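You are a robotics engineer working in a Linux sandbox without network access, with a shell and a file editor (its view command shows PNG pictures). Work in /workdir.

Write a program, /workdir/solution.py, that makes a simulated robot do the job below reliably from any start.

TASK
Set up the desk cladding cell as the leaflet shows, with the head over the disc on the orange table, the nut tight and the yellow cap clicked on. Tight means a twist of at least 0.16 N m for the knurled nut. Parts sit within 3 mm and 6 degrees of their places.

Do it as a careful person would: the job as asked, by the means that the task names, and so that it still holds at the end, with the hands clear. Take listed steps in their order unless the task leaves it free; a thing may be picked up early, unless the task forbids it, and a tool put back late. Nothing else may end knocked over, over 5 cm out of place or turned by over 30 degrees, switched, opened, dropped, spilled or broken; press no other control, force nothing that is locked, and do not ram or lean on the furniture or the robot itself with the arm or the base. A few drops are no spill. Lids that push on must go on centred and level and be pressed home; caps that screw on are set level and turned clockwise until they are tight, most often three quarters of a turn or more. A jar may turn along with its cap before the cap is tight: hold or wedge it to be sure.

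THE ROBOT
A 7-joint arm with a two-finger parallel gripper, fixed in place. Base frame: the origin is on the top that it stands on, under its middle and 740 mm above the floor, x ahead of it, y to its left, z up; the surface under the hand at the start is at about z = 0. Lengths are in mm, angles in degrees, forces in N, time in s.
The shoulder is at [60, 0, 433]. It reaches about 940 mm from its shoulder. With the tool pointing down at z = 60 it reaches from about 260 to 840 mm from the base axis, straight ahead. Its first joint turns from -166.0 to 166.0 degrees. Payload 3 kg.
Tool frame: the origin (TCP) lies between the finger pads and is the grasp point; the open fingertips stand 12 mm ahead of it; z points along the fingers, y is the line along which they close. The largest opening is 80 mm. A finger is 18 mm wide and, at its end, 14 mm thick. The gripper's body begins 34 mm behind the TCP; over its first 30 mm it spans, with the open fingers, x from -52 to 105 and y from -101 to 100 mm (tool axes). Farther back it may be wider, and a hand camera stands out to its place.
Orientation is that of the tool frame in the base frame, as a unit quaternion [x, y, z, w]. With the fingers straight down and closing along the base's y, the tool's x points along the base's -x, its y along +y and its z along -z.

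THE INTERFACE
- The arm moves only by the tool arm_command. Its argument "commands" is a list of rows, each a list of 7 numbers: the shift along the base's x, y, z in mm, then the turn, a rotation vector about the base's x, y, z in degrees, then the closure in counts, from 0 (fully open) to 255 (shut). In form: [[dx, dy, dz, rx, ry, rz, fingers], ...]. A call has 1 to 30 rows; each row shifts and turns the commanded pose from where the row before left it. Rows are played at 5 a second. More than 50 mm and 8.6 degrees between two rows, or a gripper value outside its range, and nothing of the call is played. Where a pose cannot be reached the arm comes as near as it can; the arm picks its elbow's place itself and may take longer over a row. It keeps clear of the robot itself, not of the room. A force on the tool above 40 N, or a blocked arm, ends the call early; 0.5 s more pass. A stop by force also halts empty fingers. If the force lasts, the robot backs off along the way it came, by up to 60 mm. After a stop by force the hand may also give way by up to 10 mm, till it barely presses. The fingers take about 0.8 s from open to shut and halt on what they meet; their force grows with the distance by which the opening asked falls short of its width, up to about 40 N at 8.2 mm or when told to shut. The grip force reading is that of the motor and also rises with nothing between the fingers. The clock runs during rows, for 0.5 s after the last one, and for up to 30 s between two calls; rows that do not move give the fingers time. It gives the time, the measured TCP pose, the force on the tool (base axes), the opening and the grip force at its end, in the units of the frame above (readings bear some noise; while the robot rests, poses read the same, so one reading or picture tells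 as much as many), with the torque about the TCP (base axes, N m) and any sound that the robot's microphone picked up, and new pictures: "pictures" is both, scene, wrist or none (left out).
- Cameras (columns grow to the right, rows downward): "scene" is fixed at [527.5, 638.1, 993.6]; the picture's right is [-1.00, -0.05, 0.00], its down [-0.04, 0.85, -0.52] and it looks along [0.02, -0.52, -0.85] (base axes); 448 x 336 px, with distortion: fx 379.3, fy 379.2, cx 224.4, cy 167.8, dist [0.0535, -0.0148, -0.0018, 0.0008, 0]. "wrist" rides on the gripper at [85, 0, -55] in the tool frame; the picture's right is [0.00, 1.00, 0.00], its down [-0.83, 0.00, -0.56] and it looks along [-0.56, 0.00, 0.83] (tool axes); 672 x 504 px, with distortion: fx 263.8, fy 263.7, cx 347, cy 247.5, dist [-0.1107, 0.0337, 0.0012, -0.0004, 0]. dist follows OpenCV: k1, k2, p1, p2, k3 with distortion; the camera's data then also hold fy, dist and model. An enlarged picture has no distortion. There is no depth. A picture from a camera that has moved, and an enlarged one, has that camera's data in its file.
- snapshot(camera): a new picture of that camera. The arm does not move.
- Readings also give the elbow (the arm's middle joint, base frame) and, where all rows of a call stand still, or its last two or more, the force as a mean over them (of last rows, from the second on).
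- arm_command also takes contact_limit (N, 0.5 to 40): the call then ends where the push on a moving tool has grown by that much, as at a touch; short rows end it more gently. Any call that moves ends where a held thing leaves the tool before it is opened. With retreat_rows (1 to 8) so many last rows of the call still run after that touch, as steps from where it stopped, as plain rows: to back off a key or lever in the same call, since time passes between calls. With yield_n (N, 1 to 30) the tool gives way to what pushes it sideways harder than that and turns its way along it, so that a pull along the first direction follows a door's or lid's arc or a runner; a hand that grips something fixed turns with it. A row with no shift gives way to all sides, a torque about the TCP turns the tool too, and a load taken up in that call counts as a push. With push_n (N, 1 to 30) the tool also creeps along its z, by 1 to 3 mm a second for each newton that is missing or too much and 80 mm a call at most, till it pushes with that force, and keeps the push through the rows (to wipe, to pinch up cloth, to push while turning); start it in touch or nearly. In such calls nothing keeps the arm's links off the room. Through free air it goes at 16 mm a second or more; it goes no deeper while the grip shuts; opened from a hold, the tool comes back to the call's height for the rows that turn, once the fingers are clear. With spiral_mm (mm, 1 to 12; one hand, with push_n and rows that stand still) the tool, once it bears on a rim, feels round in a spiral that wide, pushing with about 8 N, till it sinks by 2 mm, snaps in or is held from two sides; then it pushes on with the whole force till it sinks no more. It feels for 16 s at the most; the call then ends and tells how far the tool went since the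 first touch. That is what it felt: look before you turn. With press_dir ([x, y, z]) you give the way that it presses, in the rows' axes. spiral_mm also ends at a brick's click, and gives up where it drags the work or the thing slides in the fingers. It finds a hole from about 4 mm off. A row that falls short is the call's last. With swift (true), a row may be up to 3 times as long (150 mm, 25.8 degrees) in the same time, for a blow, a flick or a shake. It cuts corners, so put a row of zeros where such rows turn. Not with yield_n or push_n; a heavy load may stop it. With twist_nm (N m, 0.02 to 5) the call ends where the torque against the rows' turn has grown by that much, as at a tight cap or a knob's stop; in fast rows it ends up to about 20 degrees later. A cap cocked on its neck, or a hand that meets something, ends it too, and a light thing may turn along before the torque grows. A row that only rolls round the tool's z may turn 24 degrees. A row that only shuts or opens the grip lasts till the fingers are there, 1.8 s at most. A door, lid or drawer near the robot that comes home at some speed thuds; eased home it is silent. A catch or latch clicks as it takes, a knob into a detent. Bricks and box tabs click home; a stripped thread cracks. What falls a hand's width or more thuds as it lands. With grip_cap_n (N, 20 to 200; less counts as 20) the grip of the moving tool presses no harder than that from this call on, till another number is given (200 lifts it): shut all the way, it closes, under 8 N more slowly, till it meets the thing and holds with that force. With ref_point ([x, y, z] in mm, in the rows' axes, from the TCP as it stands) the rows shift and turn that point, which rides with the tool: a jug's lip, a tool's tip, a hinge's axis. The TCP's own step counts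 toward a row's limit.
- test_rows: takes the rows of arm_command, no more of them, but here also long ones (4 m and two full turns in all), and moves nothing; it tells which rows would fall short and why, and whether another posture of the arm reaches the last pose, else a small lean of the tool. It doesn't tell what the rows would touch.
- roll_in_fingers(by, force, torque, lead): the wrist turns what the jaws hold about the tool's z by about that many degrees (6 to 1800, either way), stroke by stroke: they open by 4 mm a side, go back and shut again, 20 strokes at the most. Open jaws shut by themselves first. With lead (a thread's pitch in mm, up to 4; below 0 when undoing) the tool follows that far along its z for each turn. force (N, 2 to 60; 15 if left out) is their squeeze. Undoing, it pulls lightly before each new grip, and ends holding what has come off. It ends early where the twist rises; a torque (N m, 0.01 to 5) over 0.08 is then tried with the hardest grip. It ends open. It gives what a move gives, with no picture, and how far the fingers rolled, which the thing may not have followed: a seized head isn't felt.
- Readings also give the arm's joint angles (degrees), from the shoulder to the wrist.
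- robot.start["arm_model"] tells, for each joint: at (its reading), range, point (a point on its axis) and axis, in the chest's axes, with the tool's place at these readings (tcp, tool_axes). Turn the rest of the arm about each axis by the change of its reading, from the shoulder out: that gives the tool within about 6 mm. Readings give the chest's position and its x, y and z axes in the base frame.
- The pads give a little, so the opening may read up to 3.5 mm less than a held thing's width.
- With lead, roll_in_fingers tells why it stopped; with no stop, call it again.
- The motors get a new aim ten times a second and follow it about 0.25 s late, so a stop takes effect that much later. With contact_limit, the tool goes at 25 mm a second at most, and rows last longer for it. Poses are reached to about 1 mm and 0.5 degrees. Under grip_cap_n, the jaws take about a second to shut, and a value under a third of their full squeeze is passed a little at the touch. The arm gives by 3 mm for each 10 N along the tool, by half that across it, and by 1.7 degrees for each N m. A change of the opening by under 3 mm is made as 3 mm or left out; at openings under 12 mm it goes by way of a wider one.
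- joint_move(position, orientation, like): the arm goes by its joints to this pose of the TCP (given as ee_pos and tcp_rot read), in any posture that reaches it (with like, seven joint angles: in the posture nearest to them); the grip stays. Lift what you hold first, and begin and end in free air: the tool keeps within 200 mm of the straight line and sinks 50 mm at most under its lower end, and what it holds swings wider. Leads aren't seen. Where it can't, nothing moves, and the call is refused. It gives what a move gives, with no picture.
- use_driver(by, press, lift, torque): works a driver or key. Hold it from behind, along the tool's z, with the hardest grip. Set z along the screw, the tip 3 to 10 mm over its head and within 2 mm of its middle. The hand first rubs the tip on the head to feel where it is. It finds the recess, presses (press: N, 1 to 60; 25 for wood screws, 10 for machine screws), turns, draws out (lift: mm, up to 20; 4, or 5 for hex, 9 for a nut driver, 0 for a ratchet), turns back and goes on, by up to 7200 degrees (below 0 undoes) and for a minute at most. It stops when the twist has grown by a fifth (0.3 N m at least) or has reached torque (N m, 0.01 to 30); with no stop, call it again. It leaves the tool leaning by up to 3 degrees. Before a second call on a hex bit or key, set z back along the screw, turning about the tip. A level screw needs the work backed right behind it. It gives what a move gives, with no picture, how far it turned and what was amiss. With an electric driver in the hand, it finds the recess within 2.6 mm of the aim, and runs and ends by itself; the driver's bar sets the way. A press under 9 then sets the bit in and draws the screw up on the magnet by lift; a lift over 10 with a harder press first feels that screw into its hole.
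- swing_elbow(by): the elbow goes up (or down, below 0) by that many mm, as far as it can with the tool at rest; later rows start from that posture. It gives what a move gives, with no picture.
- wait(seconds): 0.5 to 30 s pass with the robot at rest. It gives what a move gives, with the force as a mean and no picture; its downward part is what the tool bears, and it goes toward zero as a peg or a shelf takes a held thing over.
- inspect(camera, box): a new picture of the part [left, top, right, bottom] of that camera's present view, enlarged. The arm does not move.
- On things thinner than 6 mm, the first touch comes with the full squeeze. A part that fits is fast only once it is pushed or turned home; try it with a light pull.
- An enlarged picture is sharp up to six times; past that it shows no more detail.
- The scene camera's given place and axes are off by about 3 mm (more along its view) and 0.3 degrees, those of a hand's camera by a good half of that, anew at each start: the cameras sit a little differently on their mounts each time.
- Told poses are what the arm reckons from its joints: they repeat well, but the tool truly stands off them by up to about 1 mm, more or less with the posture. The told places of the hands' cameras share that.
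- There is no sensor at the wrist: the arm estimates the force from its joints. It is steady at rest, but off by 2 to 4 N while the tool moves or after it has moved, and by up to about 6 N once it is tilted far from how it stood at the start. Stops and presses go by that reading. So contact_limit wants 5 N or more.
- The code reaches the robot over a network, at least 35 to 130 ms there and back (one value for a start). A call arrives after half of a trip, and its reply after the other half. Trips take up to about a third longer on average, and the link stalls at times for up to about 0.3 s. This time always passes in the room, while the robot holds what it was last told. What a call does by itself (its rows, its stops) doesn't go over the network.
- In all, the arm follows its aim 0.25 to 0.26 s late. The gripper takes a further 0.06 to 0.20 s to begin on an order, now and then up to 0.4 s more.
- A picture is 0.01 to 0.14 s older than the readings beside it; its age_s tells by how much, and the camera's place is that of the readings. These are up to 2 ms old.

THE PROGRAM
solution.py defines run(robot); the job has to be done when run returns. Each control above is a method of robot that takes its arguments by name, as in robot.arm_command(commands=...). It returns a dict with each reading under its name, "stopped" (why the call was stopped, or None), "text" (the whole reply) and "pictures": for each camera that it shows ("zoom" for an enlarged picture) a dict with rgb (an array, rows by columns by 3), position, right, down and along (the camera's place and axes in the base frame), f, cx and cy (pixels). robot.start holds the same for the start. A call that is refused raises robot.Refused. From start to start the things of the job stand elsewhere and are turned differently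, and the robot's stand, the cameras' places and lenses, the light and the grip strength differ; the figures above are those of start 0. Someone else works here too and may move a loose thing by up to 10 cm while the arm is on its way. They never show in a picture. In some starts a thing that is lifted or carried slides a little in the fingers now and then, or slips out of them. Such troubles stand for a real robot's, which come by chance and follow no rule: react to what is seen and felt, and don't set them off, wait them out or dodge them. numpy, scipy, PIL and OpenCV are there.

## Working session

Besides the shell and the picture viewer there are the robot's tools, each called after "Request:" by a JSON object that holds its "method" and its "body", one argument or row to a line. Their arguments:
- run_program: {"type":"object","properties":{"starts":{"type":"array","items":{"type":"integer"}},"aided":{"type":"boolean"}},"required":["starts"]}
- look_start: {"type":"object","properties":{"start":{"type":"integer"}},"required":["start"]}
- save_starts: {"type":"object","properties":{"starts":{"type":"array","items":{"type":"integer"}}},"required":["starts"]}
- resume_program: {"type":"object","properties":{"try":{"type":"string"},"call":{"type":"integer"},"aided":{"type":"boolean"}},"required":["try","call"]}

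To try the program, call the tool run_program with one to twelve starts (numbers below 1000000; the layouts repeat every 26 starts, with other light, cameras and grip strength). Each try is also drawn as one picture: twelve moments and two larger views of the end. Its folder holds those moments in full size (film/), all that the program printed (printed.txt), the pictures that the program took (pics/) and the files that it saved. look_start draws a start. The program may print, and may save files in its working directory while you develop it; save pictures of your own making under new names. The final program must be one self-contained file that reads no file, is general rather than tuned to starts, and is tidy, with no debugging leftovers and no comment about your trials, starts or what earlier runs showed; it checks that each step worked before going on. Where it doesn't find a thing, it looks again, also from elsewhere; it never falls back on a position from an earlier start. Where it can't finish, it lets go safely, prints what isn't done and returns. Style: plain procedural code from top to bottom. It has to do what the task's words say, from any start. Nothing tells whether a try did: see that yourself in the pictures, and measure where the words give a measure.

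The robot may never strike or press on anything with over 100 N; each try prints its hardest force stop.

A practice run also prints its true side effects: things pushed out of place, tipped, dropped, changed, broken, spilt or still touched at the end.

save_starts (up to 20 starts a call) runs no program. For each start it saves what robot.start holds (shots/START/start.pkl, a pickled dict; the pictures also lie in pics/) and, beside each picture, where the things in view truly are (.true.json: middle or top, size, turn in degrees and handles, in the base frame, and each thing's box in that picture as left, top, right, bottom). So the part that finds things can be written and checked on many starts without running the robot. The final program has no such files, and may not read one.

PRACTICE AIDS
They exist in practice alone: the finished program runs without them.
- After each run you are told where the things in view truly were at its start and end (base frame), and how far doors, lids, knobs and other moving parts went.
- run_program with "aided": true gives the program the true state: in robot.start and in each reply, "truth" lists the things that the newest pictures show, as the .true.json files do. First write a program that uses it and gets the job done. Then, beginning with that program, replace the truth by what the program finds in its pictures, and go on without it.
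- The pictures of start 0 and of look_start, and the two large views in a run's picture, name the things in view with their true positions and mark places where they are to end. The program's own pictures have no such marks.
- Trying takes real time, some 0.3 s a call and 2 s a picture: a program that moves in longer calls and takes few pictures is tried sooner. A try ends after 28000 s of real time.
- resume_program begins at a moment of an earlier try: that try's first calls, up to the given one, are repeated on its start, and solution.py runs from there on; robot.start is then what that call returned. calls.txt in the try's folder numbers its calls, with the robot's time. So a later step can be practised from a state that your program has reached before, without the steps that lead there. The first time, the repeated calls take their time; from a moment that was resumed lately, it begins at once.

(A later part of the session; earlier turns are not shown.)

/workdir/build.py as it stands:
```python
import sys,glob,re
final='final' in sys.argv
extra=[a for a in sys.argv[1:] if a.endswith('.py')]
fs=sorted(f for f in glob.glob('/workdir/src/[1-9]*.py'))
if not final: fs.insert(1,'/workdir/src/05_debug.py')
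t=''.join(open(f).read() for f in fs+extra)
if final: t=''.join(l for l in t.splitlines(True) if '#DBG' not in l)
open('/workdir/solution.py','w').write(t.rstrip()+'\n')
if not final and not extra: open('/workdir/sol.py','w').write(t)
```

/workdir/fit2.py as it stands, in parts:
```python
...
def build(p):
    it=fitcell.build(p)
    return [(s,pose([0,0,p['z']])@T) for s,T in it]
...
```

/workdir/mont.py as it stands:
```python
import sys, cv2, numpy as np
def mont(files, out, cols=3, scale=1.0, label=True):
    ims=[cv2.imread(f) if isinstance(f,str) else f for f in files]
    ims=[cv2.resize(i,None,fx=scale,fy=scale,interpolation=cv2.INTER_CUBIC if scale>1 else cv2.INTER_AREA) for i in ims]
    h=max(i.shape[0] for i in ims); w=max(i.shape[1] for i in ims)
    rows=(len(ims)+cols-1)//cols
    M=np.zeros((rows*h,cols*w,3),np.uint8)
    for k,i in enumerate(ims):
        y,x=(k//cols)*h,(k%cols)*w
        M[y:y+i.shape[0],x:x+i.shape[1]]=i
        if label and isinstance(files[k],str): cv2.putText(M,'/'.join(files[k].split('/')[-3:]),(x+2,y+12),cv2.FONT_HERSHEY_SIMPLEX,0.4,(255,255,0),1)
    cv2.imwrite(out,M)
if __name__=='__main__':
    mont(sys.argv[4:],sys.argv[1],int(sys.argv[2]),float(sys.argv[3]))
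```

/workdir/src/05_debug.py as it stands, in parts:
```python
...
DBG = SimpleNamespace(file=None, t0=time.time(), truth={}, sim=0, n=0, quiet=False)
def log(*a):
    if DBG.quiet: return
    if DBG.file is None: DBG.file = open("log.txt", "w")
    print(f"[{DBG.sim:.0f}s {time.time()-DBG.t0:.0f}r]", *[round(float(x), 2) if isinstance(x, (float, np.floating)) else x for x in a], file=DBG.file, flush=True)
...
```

```bash
cd /workdir
cut -c1-200 runs/006_start0/log.txt; grep settle runs/006_start[458]/log.txt | sed 's/np.float64//g' | python3 -c "
import sys,re
print([tuple(round(float(x),2) for x in re.findall(r'\((\d\S*?)\)',l.split('settle')[1].replace('((','('))) for l in sys.stdin])"; python3 mont.py tmp/m.png 4 0.7 $(ls runs/006_start8/pics/*.png | tail -n 11)
```

```text
[0s 0r]    . [483.7, -152.7, 410.3] F [0.0, 0.0, 0.0] op 79.9 0.0 q [ -2 -16 -17 139  -6  57 -16]
[0s 1r] travel 0 0 to [533.85  30.47 404.7 ] q [  8.  -1.  -5. 122.   1.  76.   3.]
[2s 2r]    . [533.7, 30.8, 404.4] F [0.3, -0.8, -0.6] op 79.9 0.0 q [  8  -2  -5 122   1  76   3]
[2s 3r] travel 0 0 to [467.02  29.23 300.  ] q [   2.  -11.    2.  153.    1.   38. -176.]
[7s 6r]    . [467.0, 29.2, 300.0] F [0.2, 0.0, 0.5] op 79.9 0.1 q [   4  -11    0  153    0   38 -176]
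[10s 9r]    . [467.0, 28.7, 299.5] F [-0.5, -0.1, 0.3] op 79.9 0.0 q [  4 -11   1 153   0  38 -86]
[14s 12r]    . [467.1, 29.0, 299.6] F [0.3, 0.3, 0.9] op 79.9 0.1 q [  2 -11   2 153   1  38   3]
[17s 16r]    . [467.1, 28.8, 299.6] F [0.8, -0.3, 0.1] op 79.9 0.0 q [  0 -11   4 153   2  38  93]
[17s 17r] travel 0 0 to [ 510.68 -108.31  404.7 ] q [-20. -10.   1. 133.  17.  63.  62.]
[19s 18r]    . [510.8, -108.4, 404.3] F [0.4, -0.2, 0.3] op 79.9 0.0 q [-18 -10  -1 133  17  63  63]
[19s 20r] travel 0 0 to [666.25  47.26 404.7 ] q [  1.  12.  -1. 108.  19.  62.  81.]
[20s 21r]    . [666.2, 48.1, 404.6] F [1.0, -0.9, -1.0] op 79.9 0.0 q [  1  12  -1 108  18  62  81]
[20s 22r] travel 0 0 to [821.81 202.82 404.7 ] q [12. 51. -2. 47. 18. 80. 98.]
[24s 24r]    . [821.8, 203.2, 404.8] F [0.1, 0.0, -0.6] op 79.9 0.1 q [11 50  0 47 16 80 98]
[24s 25r] travel 0 0 to [691.93 400.04 404.7 ] q [28. 45.  1. 55. 15. 85. 72.]
[26s 27r]    . [692.8, 399.2, 404.6] F [0.8, 0.9, -0.3] op 79.9 0.1 q [27 45  2 55 14 85 72]
[26s 29r] travel 0 0 to [555.06 292.1  404.7 ] q [ 24.  14.   4. 102.   7.  78.  26.]
[30s 30r]    . [555.4, 292.0, 404.8] F [-0.4, 0.1, -0.9] op 79.9 0.1 q [ 22  14   6 102   6  78  27]
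[30s 32r] travel 0 0 to [379.05 183.42 404.7 ] q [ 35. -20.  -3. 142.  -5.  74. -11.]
[32s 33r]    . [379.3, 183.4, 404.3] F [0.7, -1.9, -0.5] op 79.9 0.1 q [ 33 -20  -1 142  -4  74 -12]
[33s 35r]    . [384.1, 186.2, 324.7] F [-0.5, 0.3, -0.3] op 79.9 0.1 q [ 32 -12  -1 147  -4  61 -11]
[33s 35r] settle0 (np.float64(0.4898979485566194), np.float64(0.19721702721411746))
[34s 35r]    . [384.0, 186.2, 324.4] F [-0.6, 0.3, -0.3] op 79.9 0.1 q [ 32 -12  -1 147  -4  61 -11]
[34s 35r] settle (np.float64(0.37416573867740327), np.float64(0.1500355660603867))
[35s 36r]    . [384.9, 186.8, 324.2] F [-0.1, 0.1, -0.9] op 79.9 0.0 q [ 32 -12  -1 147  -4  61 -11]
[35s 36r] settle (np.float64(0.72801098892803), np.float64(0.1500355660603867))
[36s 36r]    . [384.9, 186.7, 324.2] F [-0.2, 0.2, -0.9] op 79.9 0.0 q [ 32 -12  -1 147  -4  61 -11]
[36s 36r] settle (np.float64(0.6782329983124925), np.float64(0.1500355660603867))
[37s 36r]    . [388.3, 189.0, 304.4] F [-0.3, 0.4, -0.2] op 79.9 0.2 q [ 32  -9  -1 147  -4  57 -11]
[37s 36r] settle0 (np.float64(1.0816653826391958), np.float64(0.5953950325410148))
[38s 37r]    . [389.5, 189.1, 304.0] F [-0.4, 0.4, -0.5] op 79.9 0.1 q [ 32  -9  -1 147  -5  58 -11]
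[38s 37r] settle (np.float64(0.4690415759823527), np.float64(0.2556207374470672))
[38s 38r]    . [389.4, 190.1, 304.0] F [-0.2, 0.2, -0.4] op 79.9 0.0 q [ 32  -9  -1 147  -5  57 -11]
[38s 38r] settle (np.float64(0.7681145747868504), np.float64(0.37858945942309835))
[39s 38r]    . [389.4, 189.1, 305.0] F [-0.4, 0.3, -0.5] op 79.9 0.1 q [ 32  -9  -1 147  -5  58 -11]
[39s 38r] settle (np.float64(0.7681145747868504), np.float64(0.2556207374470672))
[40s 39r]    . [394.0, 192.4, 283.6] F [-1.4, 0.1, -0.4] op 79.9 0.1 q [ 32  -5   0 147  -5  54 -10]
[40s 39r] settle0 (np.float64(0.7615773105863848), np.float64(0.15949385245641717))
[41s 39r]    . [394.2, 192.7, 284.9] F [-1.5, 0.0, -0.8] op 79.9 0.0 q [ 32  -6   0 147  -5  54 -11]
[41s 39r] settle (np.float64(0.6782329983124925), np.float64(0.37858945942309835))
[42s 40r]    . [394.2, 192.7, 284.8] F [-1.4, 0.2, -1.1] op 79.9 0.1 q [ 32  -6   0 147  -5  54 -10]
[42s 40r] settle (np.float64(0.5916079783099568), np.float64(0.1500355660603867))
[42s 40r]    . [395.2, 191.7, 283.7] F [-1.3, 0.1, -1.1] op 79.9 0.0 q [ 32  -5  -1 147  -5  54 -10]
[42s 40r] settle (np.float64(1.2884098726725164), np.float64(0.1500355660603867))
[(1.07, 0.16), (0.51, 0.16), (0.52, 0.16), (0.44, 0.41), (0.76, 0.36), (0.42, 0.26), (0.37, 0.26), (1.02, 0.36), (0.22, 0.48), (0.45, 0.26), (0.88, 0.28), (0.95, 0.36), (0.5, 0.25), (0.44, 0.36), (0.62, 0.16), (0.71, 0.16), (0.41, 0.23), (0.64, 0.69), (0.62, 0.54), (0.81, 0.11), (1.16, 0.2), (1.09, 0.43), (0.84, 0.52), (0.5, 0.25), (1.44, 0.13), (0.54, 0.11), (0.79, 0.0), (0.41, 0.11), (1.11, 0.11), (1.1, 0.11), (0.95, 0.48), (0.68, 0.0), (1.01, 0.0), (0.37, 0.0), (0.33, 0.0), (1.3, 0.0)]
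```

View /workdir/tmp/m.png

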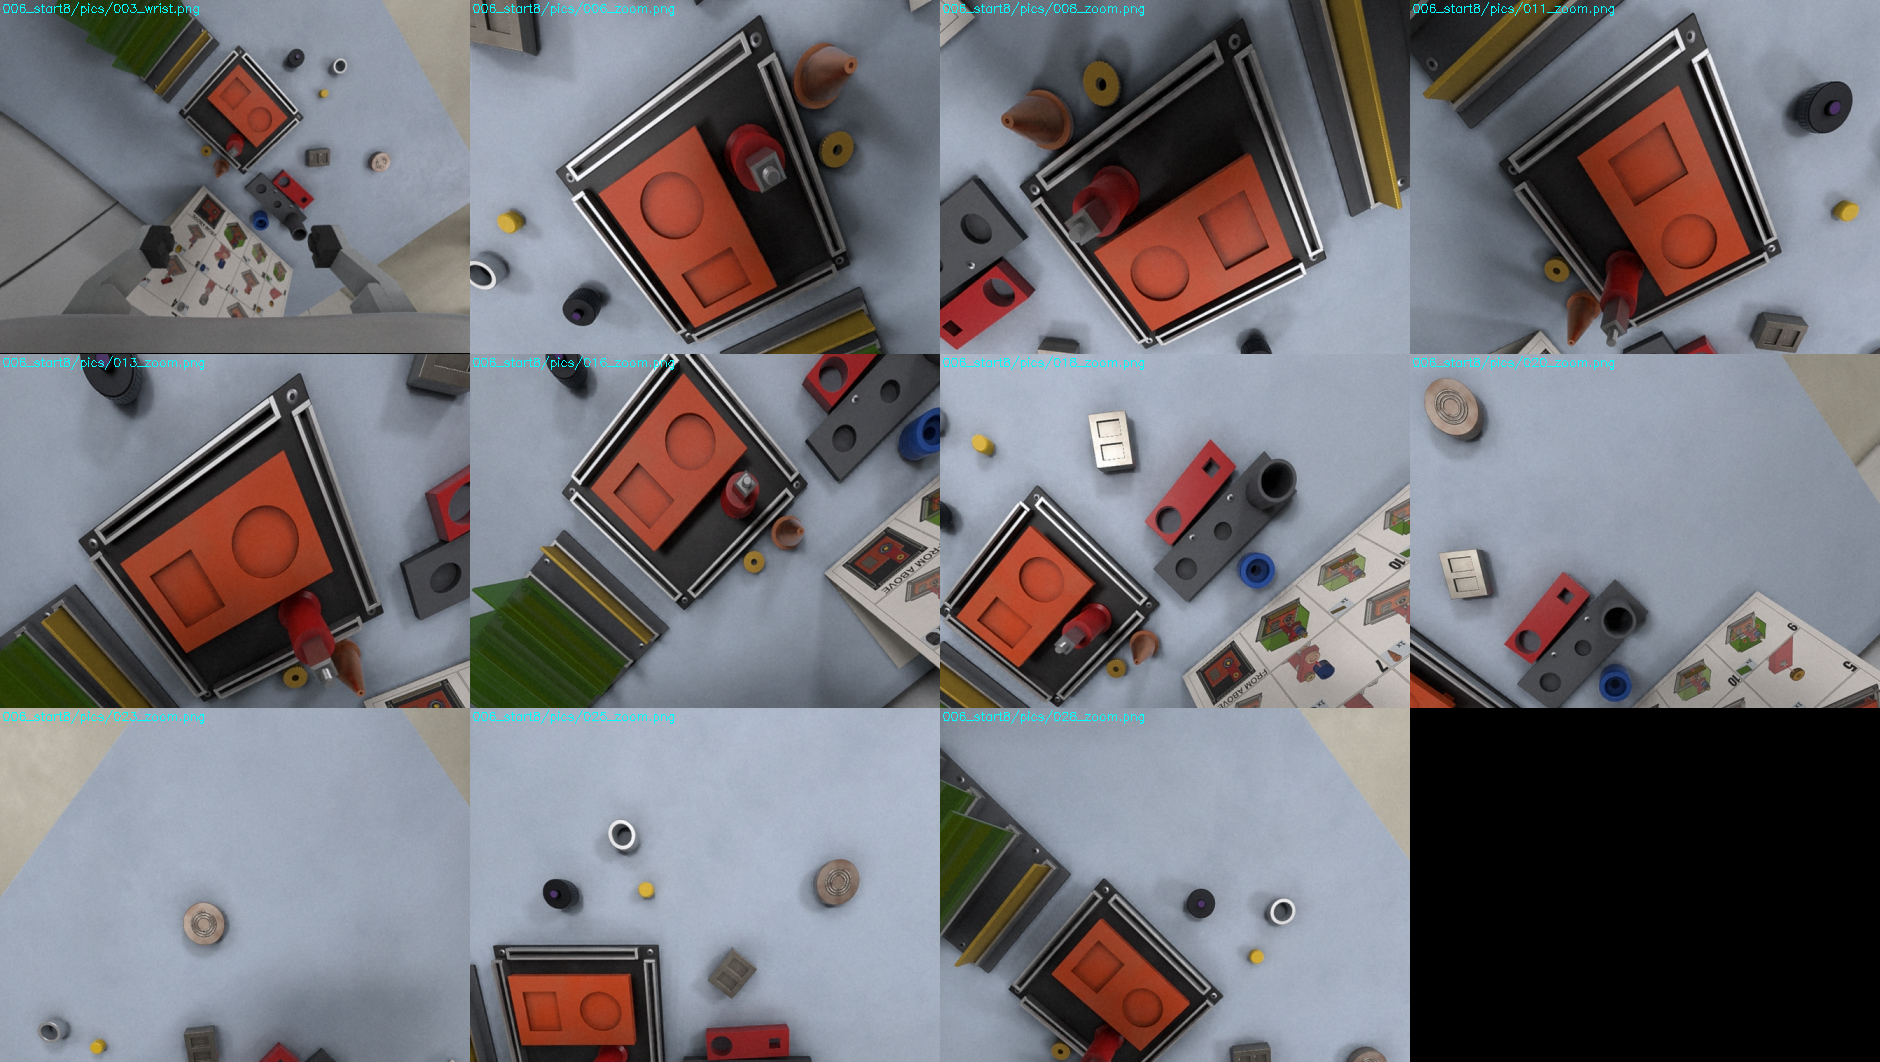

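```bash
cd /workdir && ls -la . src runs && cat build.py && wc -l src/*.py
```

```text
.:
total 128
drwxr-xr-x  8 agent agent  4096 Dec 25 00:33 .
drwxr-xr-x 22 root  root   4096 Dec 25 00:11 ..
-rw-r--r--  1 agent agent   445 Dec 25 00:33 build.py
-rwxr-xr-x  1 agent agent    50 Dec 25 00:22 build.sh
-rw-r--r--  1 agent agent  1611 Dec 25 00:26 cellpar.pkl
-rw-r--r--  1 agent agent  1651 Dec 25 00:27 cellpar2.pkl
-rw-r--r--  1 agent agent  3285 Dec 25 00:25 dimfit.py
-rw-r--r--  1 agent agent  1452 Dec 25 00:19 e1.py
-rw-r--r--  1 agent agent  1592 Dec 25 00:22 e2.py
-rw-r--r--  1 agent agent  1448 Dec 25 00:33 e3.py
-rw-r--r--  1 agent agent  2681 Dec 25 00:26 fit2.py
-rw-r--r--  1 agent agent  2262 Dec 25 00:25 fitcell.py
-rw-r--r--  1 agent agent  6665 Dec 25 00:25 geo.py
-rw-r--r--  1 agent agent  2225 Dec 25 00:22 kin.py
-rw-r--r--  1 agent agent   792 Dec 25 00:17 mont.py
drwxr-xr-x  2 agent agent  4096 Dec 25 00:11 pics
drwxr-xr-x 10 agent agent  4096 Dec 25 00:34 runs
drwxr-xr-x 22 agent agent  4096 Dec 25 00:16 shots
-rw-r--r--  1 agent agent 27985 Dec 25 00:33 solution.py
drwxr-xr-x  2 agent agent  4096 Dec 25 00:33 src
drwxr-xr-x  3 agent agent  4096 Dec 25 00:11 start0
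drwxr-xr-x  2 agent agent  4096 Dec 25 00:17 tmp
-rw-r--r--  1 agent agent   627 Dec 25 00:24 tri.py
-rw-r--r--  1 agent agent  3173 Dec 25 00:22 xlib.py

runs:
total 40
drwxr-xr-x 10 agent agent 4096 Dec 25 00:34 .
drwxr-xr-x  8 agent agent 4096 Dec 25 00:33 ..
drwxr-xr-x  3 agent agent 4096 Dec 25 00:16 002_start1
drwxr-xr-x  4 agent agent 4096 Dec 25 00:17 003_start1
drwxr-xr-x  4 agent agent 4096 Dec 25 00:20 004_start1
drwxr-xr-x  4 agent agent 4096 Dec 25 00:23 005_start1
drwxr-xr-x  4 agent agent 4096 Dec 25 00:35 006_start0
drwxr-xr-x  4 agent agent 4096 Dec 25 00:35 006_start4
drwxr-xr-x  4 agent agent 4096 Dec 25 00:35 006_start5
drwxr-xr-x  4 agent agent 4096 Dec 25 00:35 006_start8

src:
total 44
drwxr-xr-x 2 agent agent  4096 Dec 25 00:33 .
drwxr-xr-x 8 agent agent  4096 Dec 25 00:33 ..
-rw-r--r-- 1 agent agent  1410 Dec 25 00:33 05_debug.py
-rw-r--r-- 1 agent agent  6943 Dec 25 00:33 10_geometry.py
-rw-r--r-- 1 agent agent  3467 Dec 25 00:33 20_things.py
-rw-r--r-- 1 agent agent 10288 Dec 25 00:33 30_arm.py
-rw-r--r-- 1 agent agent  4429 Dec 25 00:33 40_pictures.py
import sys,glob,re
final='final' in sys.argv
extra=[a for a in sys.argv[1:] if a.endswith('.py')]
fs=sorted(f for f in glob.glob('/workdir/src/[1-9]*.py'))
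if not final: fs.insert(1,'/workdir/src/05_debug.py')
t=''.join(open(f).read() for f in fs+extra)
if final: t=''.join(l for l in t.splitlines(True) if '#DBG' not in l)
open('/workdir/solution.py','w').write(t.rstrip()+'\n')
if not final and not extra: open('/workdir/sol.py','w').write(t)
   23 src/05_debug.py
  189 src/10_geometry.py
   57 src/20_things.py
  233 src/30_arm.py
   95 src/40_pictures.py
  597 total
```

```bash
cd /workdir && cat src/05_debug.py src/10_geometry.py src/20_things.py
```

```text
# ---- debugging aids, left out of the final build
import os, pickle, time
np.set_printoptions(precision=2, suppress=True, linewidth=220)
DBG = SimpleNamespace(file=None, t0=time.time(), truth={}, sim=0, n=0, quiet=False)
def log(*a):
    if DBG.quiet: return
    if DBG.file is None: DBG.file = open("log.txt", "w")
    print(f"[{DBG.sim:.0f}s {time.time()-DBG.t0:.0f}r]", *[round(float(x), 2) if isinstance(x, (float, np.floating)) else x for x in a], file=DBG.file, flush=True)
def dbg_reply(r):
    DBG.sim = r["time"]; DBG.n += 1
    odd = [l for l in r["text"].split("\n") if l.split(":")[0] not in ("time", "ee_pos", "tcp_rot", "force", "moment", "opening", "grip_force", "joint angles", "elbow", "chest position", "chest axes", "joints allow a turn about the tool's z of", "mean force")]
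    log("   .", r["ee_pos"], "F", r["force"], "op", r["opening"], r["grip_force"], "q", np.round(r["joint angles"]).astype(int), *odd)
    seen = {}
    for t in r.get("truth", []):
        k = t["name"]; seen[k] = seen.get(k, 0) + 1; k += str(seen[k])
        old = DBG.truth.get(k)
        if old and "panel" not in k and (np.linalg.norm(np.subtract(old["centre"], t["centre"])) > 1.5 or abs(old["tilt"] - t["tilt"]) > 1):
            log("      truth", t["name"], t["centre"], "yaw", t["yaw"], "tilt", t["tilt"])
        DBG.truth[k] = t
def dump(name, what):
    pickle.dump(what, open(name + ".pkl", "wb"))


"""Sets up the desk cladding cell in the leaflet's order.

Every thing is a solid made of boxes and rods. Its edges are fitted to the hand camera's pictures,
grasps and paths are checked against a height map of the desk, and each part is measured once more
in the hand, over its place, and after it is let go. Lengths are in mm; poses are 4 x 4 matrices.
"""
from functools import lru_cache
from types import SimpleNamespace

import cv2
import numpy as np
from scipy.spatial.transform import Rotation


class Trouble(Exception):
    """A step did not go as it should."""


S = SimpleNamespace()
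X, Y, Z = np.eye(3)


# ---------------------------------------------------------------- poses and solids

def turn(axis, degrees):
    return Rotation.from_rotvec(np.radians(degrees) * np.asarray(axis, float)).as_matrix()


def pose(position=(0, 0, 0), rotation=None):
    T = np.eye(4)
    T[:3, 3] = position
    if rotation is not None:
        T[:3, :3] = rotation
    return T


def nudge(step):
    """The pose of a small step: a shift, then a rotation vector in degrees."""
    return pose(step[:3], turn(step[3:], 1))


def lifted(T, height):
    return pose(Z * height) @ T


def apply(T, points):
    return np.asarray(points, float) @ T[:3, :3].T + T[:3, 3]


def unapply(T, points):
    return (np.asarray(points, float) - T[:3, 3]) @ T[:3, :3]


def unit(v):
    return v / (np.linalg.norm(v, axis=-1, keepdims=True) + 1e-9)


def angle(u, v):
    return np.degrees(np.arccos(np.clip(unit(u) @ unit(v), -1, 1)))


def rotation_between(A, B):
    """The rotation vector, in degrees and base axes, that turns pose A into pose B."""
    return Rotation.from_matrix(B[:3, :3] @ A[:3, :3].T).as_rotvec(degrees=True)


def swing(u, v):
    """The least rotation that takes direction u to direction v."""
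    axis = np.cross(u, v)
    if np.linalg.norm(axis) < 1e-6:
        axis = np.cross(u, X if abs(u[0]) < 0.9 else Y)
    return turn(unit(axis), angle(u, v))


def box(x, y, z0, z1, a, b, a1=None, b1=None, cut=False):
    """An upright box with half sizes a, b at its foot and a1, b1 at its top; a cut one is a hole."""
    return False, x, y, z0, z1, a, b, a1 or a, b1 or b, cut


def rod(x, y, z0, z1, r, r1=None, cut=False):
    return True, x, y, z0, z1, r, r, r1 or r, r1 or r, cut


def distance(shape, points):
    """Signed distance of points from a solid, below zero inside."""
    x, y, z = np.moveaxis(np.asarray(points, np.float32), -1, 0)
    solid = np.full(x.shape, 1e4, np.float32)
    hollow = solid.copy()
    for is_rod, cx, cy, z0, z1, a, b, a1, b1, cut in shape:
        dz = np.maximum(z0 - z, z - z1)
        if (a, b) != (a1, b1):
            share = np.clip((z - z0) / (z1 - z0), 0, 1)
            a, b = a + (a1 - a) * share, b + (b1 - b) * share
        if is_rod:
            side = np.hypot(x - cx, y - cy) - a
            outside = np.maximum(side, 0) ** 2
        else:
            dx, dy = np.abs(x - cx) - a, np.abs(y - cy) - b
            side, outside = np.maximum(dx, dy), np.maximum(dx, 0) ** 2 + np.maximum(dy, 0) ** 2
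        d = np.sqrt(outside + np.maximum(dz, 0) ** 2) + np.minimum(np.maximum(side, dz), 0)
        if cut:
            hollow = np.minimum(hollow, d)
        else:
            solid = np.minimum(solid, d)
    return np.maximum(solid, -hollow)


@lru_cache(None)
def skin(shape, step):
    """Points about a step apart on the faces of a solid, its holes taken as filled."""
    def spread(lo, hi):
        return np.linspace(lo, hi, int(np.ceil((hi - lo) / step)) + 1)

    points = []
    for is_rod, x, y, z0, z1, a0, b0, a1, b1, cut in shape:
        for z in [] if cut else spread(z0, z1):
            a, b = np.interp(z, (z0, z1), (a0, a1)), np.interp(z, (z0, z1), (b0, b1))
            if is_rod:
                rings = [(r, spread(0, 2 * np.pi * r) / r) for r in (spread(0.1, a) if z in (z0, z1) else [a])]
                u, v = np.concatenate([[r * np.cos(phi), r * np.sin(phi)] for r, phi in rings], 1)
            else:
                u, v = np.meshgrid(spread(-a, a), spread(-b, b))
                keep = (np.abs(u) == a) | (np.abs(v) == b) | (z in (z0, z1))
                u, v = u[keep], v[keep]
            points.append(np.stack([x + u, y + v, np.full(len(u), z)], 1))
    return np.concatenate(points)


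def middle(shape):
    points = skin(shape, 6)
    return (points.min(0) + points.max(0)) / 2


def radius(shape):
    return np.linalg.norm(skin(shape, 6) - middle(shape), axis=1).max()


def hidden(shape, points, eye):
    """Which points the solid hides from the eye, all in the solid's own frame."""
    length = np.linalg.norm(eye - points, axis=1)
    ray = unit(eye - points)
    along = np.full(len(points), 0.5)
    hit = np.zeros(len(points), bool)
    live = np.arange(len(points))
    for _ in range(70):
        if not len(live):
            break
        d = distance(shape, points[live] + ray[live] * along[live, None])
        hit[live[d < -0.2]] = True
        along[live] += np.maximum(d, np.minimum(0.5 + 0.1 * along[live], 2))
        live = live[(d >= -0.2) & (along[live] < length[live])]
    return hit


def edges(shape, eye, step):
    """Points on the edges and outlines of a solid that the eye sees, and the edges' directions."""
    points, directions = [], []

    def add_line(p, q):
        p, q = np.array(p, float), np.array(q, float)
        n = int(np.clip(np.linalg.norm(q - p) / step, 1, 50))
        points.append(p + (np.arange(n)[:, None] + 0.5) / n * (q - p))
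        directions.append(np.tile(unit(q - p), (n, 1)))

    for is_rod, x, y, z0, z1, a0, b0, a1, b1, cut in shape:
        for z, a, b in (z0, a0, b0), (z1, a1, b1):
            if is_rod:
                phi = np.linspace(0, 2 * np.pi, int(np.clip(2 * np.pi * a / step, 10, 120)), endpoint=False)
                points.append(np.stack([x + a * np.cos(phi), y + a * np.sin(phi), np.full(len(phi), z)], 1))
                directions.append(np.stack([-np.sin(phi), np.cos(phi), np.zeros(len(phi))], 1))
            else:
                for s in -1, 1:
                    add_line([x - a, y + s * b, z], [x + a, y + s * b, z])
                    add_line([x + s * a, y - b, z], [x + s * a, y + b, z])
        if is_rod:
            ratio = (a0 + (a1 - a0) * (eye[2] - z0) / (z1 - z0)) / (np.hypot(eye[0] - x, eye[1] - y) + 1e-6)
            sides = [] if cut or abs(ratio) > 0.98 else [-np.arccos(ratio), np.arccos(ratio)]
            phi = np.arctan2(eye[1] - y, eye[0] - x) + np.array(sides)
            corners = zip(np.cos(phi), np.sin(phi))
        else:
            corners = (-1, -1), (-1, 1), (1, -1), (1, 1)
        for u, v in corners:
            add_line([x + u * a0, y + v * b0, z0], [x + u * a1, y + v * b1, z1])
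    points, directions = np.concatenate(points), np.concatenate(directions)
    keep = np.abs(distance(shape, points)) < 0.15
    keep[keep] = ~hidden(shape, points[keep], eye)
    return points[keep], directions[keep]


# ---------------------------------------------------------------- the kit and the robot's hand
# The cell's frame: origin under the middle of its plate, x toward the post's side, y toward the disc's.

def rail(x, y, foot, along_x):
    def piece(z0, z1, length, width, mouth, cut):
        sizes = (length, width, length, mouth) if along_x else (width, length, mouth, length)
        return box(x, y, foot + z0, foot + z1, *sizes, cut=cut)

    return piece(0, 16, 89.6, 7.4, 7.4, False), piece(0, 12, 86.4, 2.8, 2.8, True), piece(12, 16, 86.4, 2.8, 4.4, True)


RACK_SLOTS = [pose([15, -172 - 56 * i, 6]) for i in range(4)]
TUBE = np.array([100, 312.5, 90.5])
SHAPES = {
    "cell": (box(0, 0, 0, 8, 107.5, 116), box(-22, 0, 30, 44, 50, 80),
             rod(-22, 38, 38, 44, 28.7, cut=True), box(-22, -42, 38, 44, 28.7, 22.7, cut=True),
             rod(58, 38, 8, 16, 22), rod(58, 38, 16, 100, 17), box(58, 38, 100, 141, 8, 8),
             box(58, 38, 141, 143.5, 8, 8, 6, 6), rod(58, 38, 143.5, 158, 3.95),
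             *rail(98, 0, 8, False), *rail(-98, 0, 8, False), *rail(0, 105, 8, True), *rail(0, -105, 8, True)),
    "rack": (box(15, -255.5, 0, 6, 95, 104.3), *(p for T in RACK_SLOTS for p in rail(*T[:3, 3], True))),
    "holder": (box(100, 243, 0, 14, 32, 98), rod(*TUBE[:2], 14, TUBE[2], 21), rod(*TUBE[:2], 14, TUBE[2], 17.2, cut=True),
               rod(100, 176.5, 4, 14, 14.6, cut=True), rod(100, 244.5, 4, 14, 11.6, cut=True)),
    "leaflet": (box(0, 0, 0, 297, 1, 210),),
    "stand": (box(-22, 45, 60, 102, 180, 172), rod(60, 0, 102, 500, 72), box(-20, 0, 102, 250, 80, 95),
              rod(-160, 170, 102, 1000, 45)),
    "disc": (rod(0, 0, 0, 18, 27.8),),
    "block": (box(0, 0, 0, 24, 22, 28), box(0, 12, 20, 24, 13.5, 8, cut=True), box(0, -12, 20, 24, 13.5, 8, cut=True)),
    "collar": (rod(0, 0, 0, 22, 17), rod(0, 0, 0, 22, 12, cut=True)),
    "arm": (box(0, 0, 0, 22, 22, 62), box(0, 40, 0, 22, 8.35, 8.35, cut=True), rod(0, -40, 0, 22, 16.5, cut=True)),
    "nut": (rod(0, 0, 0, 15, 13.85), rod(0, 0, 0, 15, 4.3, cut=True)),
    "nozzle": (rod(0, 0, 0, 52, 4.2, 16), rod(0, 0, 52, 74, 16), rod(0, 0, 74, 86, 20.9), rod(0, 0, 56, 86, 11.9, cut=True)),
    "body": (rod(0, 0, 0, 10, 11), rod(0, 0, 10, 48, 21.9), rod(0, 0, 37, 48, 14.45, cut=True), rod(0, 0, 0, 37, 6.9, cut=True)),
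    "lens": (rod(0, 0, 0, 10, 14), rod(0, 0, 10, 35, 18), rod(0, 0, 35, 44, 5.1)),
    "cap": (rod(0, 0, 0, 14.5, 9.5), rod(0, 0, 14.5, 16, 9.5, 8), rod(0, 0, 0, 11, 5.3, cut=True)),
    "guard": (box(0, 0, 0, 52, 85, 2),),
}
PANELS = ["panel 1", "panel 2", "panel 3"]
SHAPES.update({name: (box(0, 0, 0, 125, 85, 2),) for name in PANELS})
SHEETS = PANELS + ["guard"]
ROUND = ["disc", "collar", "nut", "nozzle", "body", "lens", "cap"]
LOOSE = ["disc", "block", "collar", "arm", "nut", "nozzle", "body", "lens", "cap"]

WOBBLY_NOZZLE = (rod(0, 0, 0, 92, 28),)

PALM = (box(0, 0, -105, -34, 31, 101, 20, 101),)
HAND = PALM + (box(-41, 0, -83, -44, 11, 17), box(90, 0, -82, -46, 17, 13), box(52, 0, -98, -68, 24, 5),
               rod(0, 0, -165, -105, 45), box(0, -60, -147, -105, 36, 27))
PAD = 3
DOWN = np.diag([-1.0, 1.0, -1.0])


def fingers(opening):
    pieces = (-6, 12, 0, 14.3, 9), (-15, -6, 9, 19, 10), (-24, -15, 14, 24.5, 10.5), (-34, -24, 12, 24.5, 11)
    return tuple(box(0, side * (round(opening) + inner + outer) / 2, z0, z1, width, (outer - inner) / 2)
                 for side in (-1, 1) for z0, z1, inner, outer, width in pieces)
```

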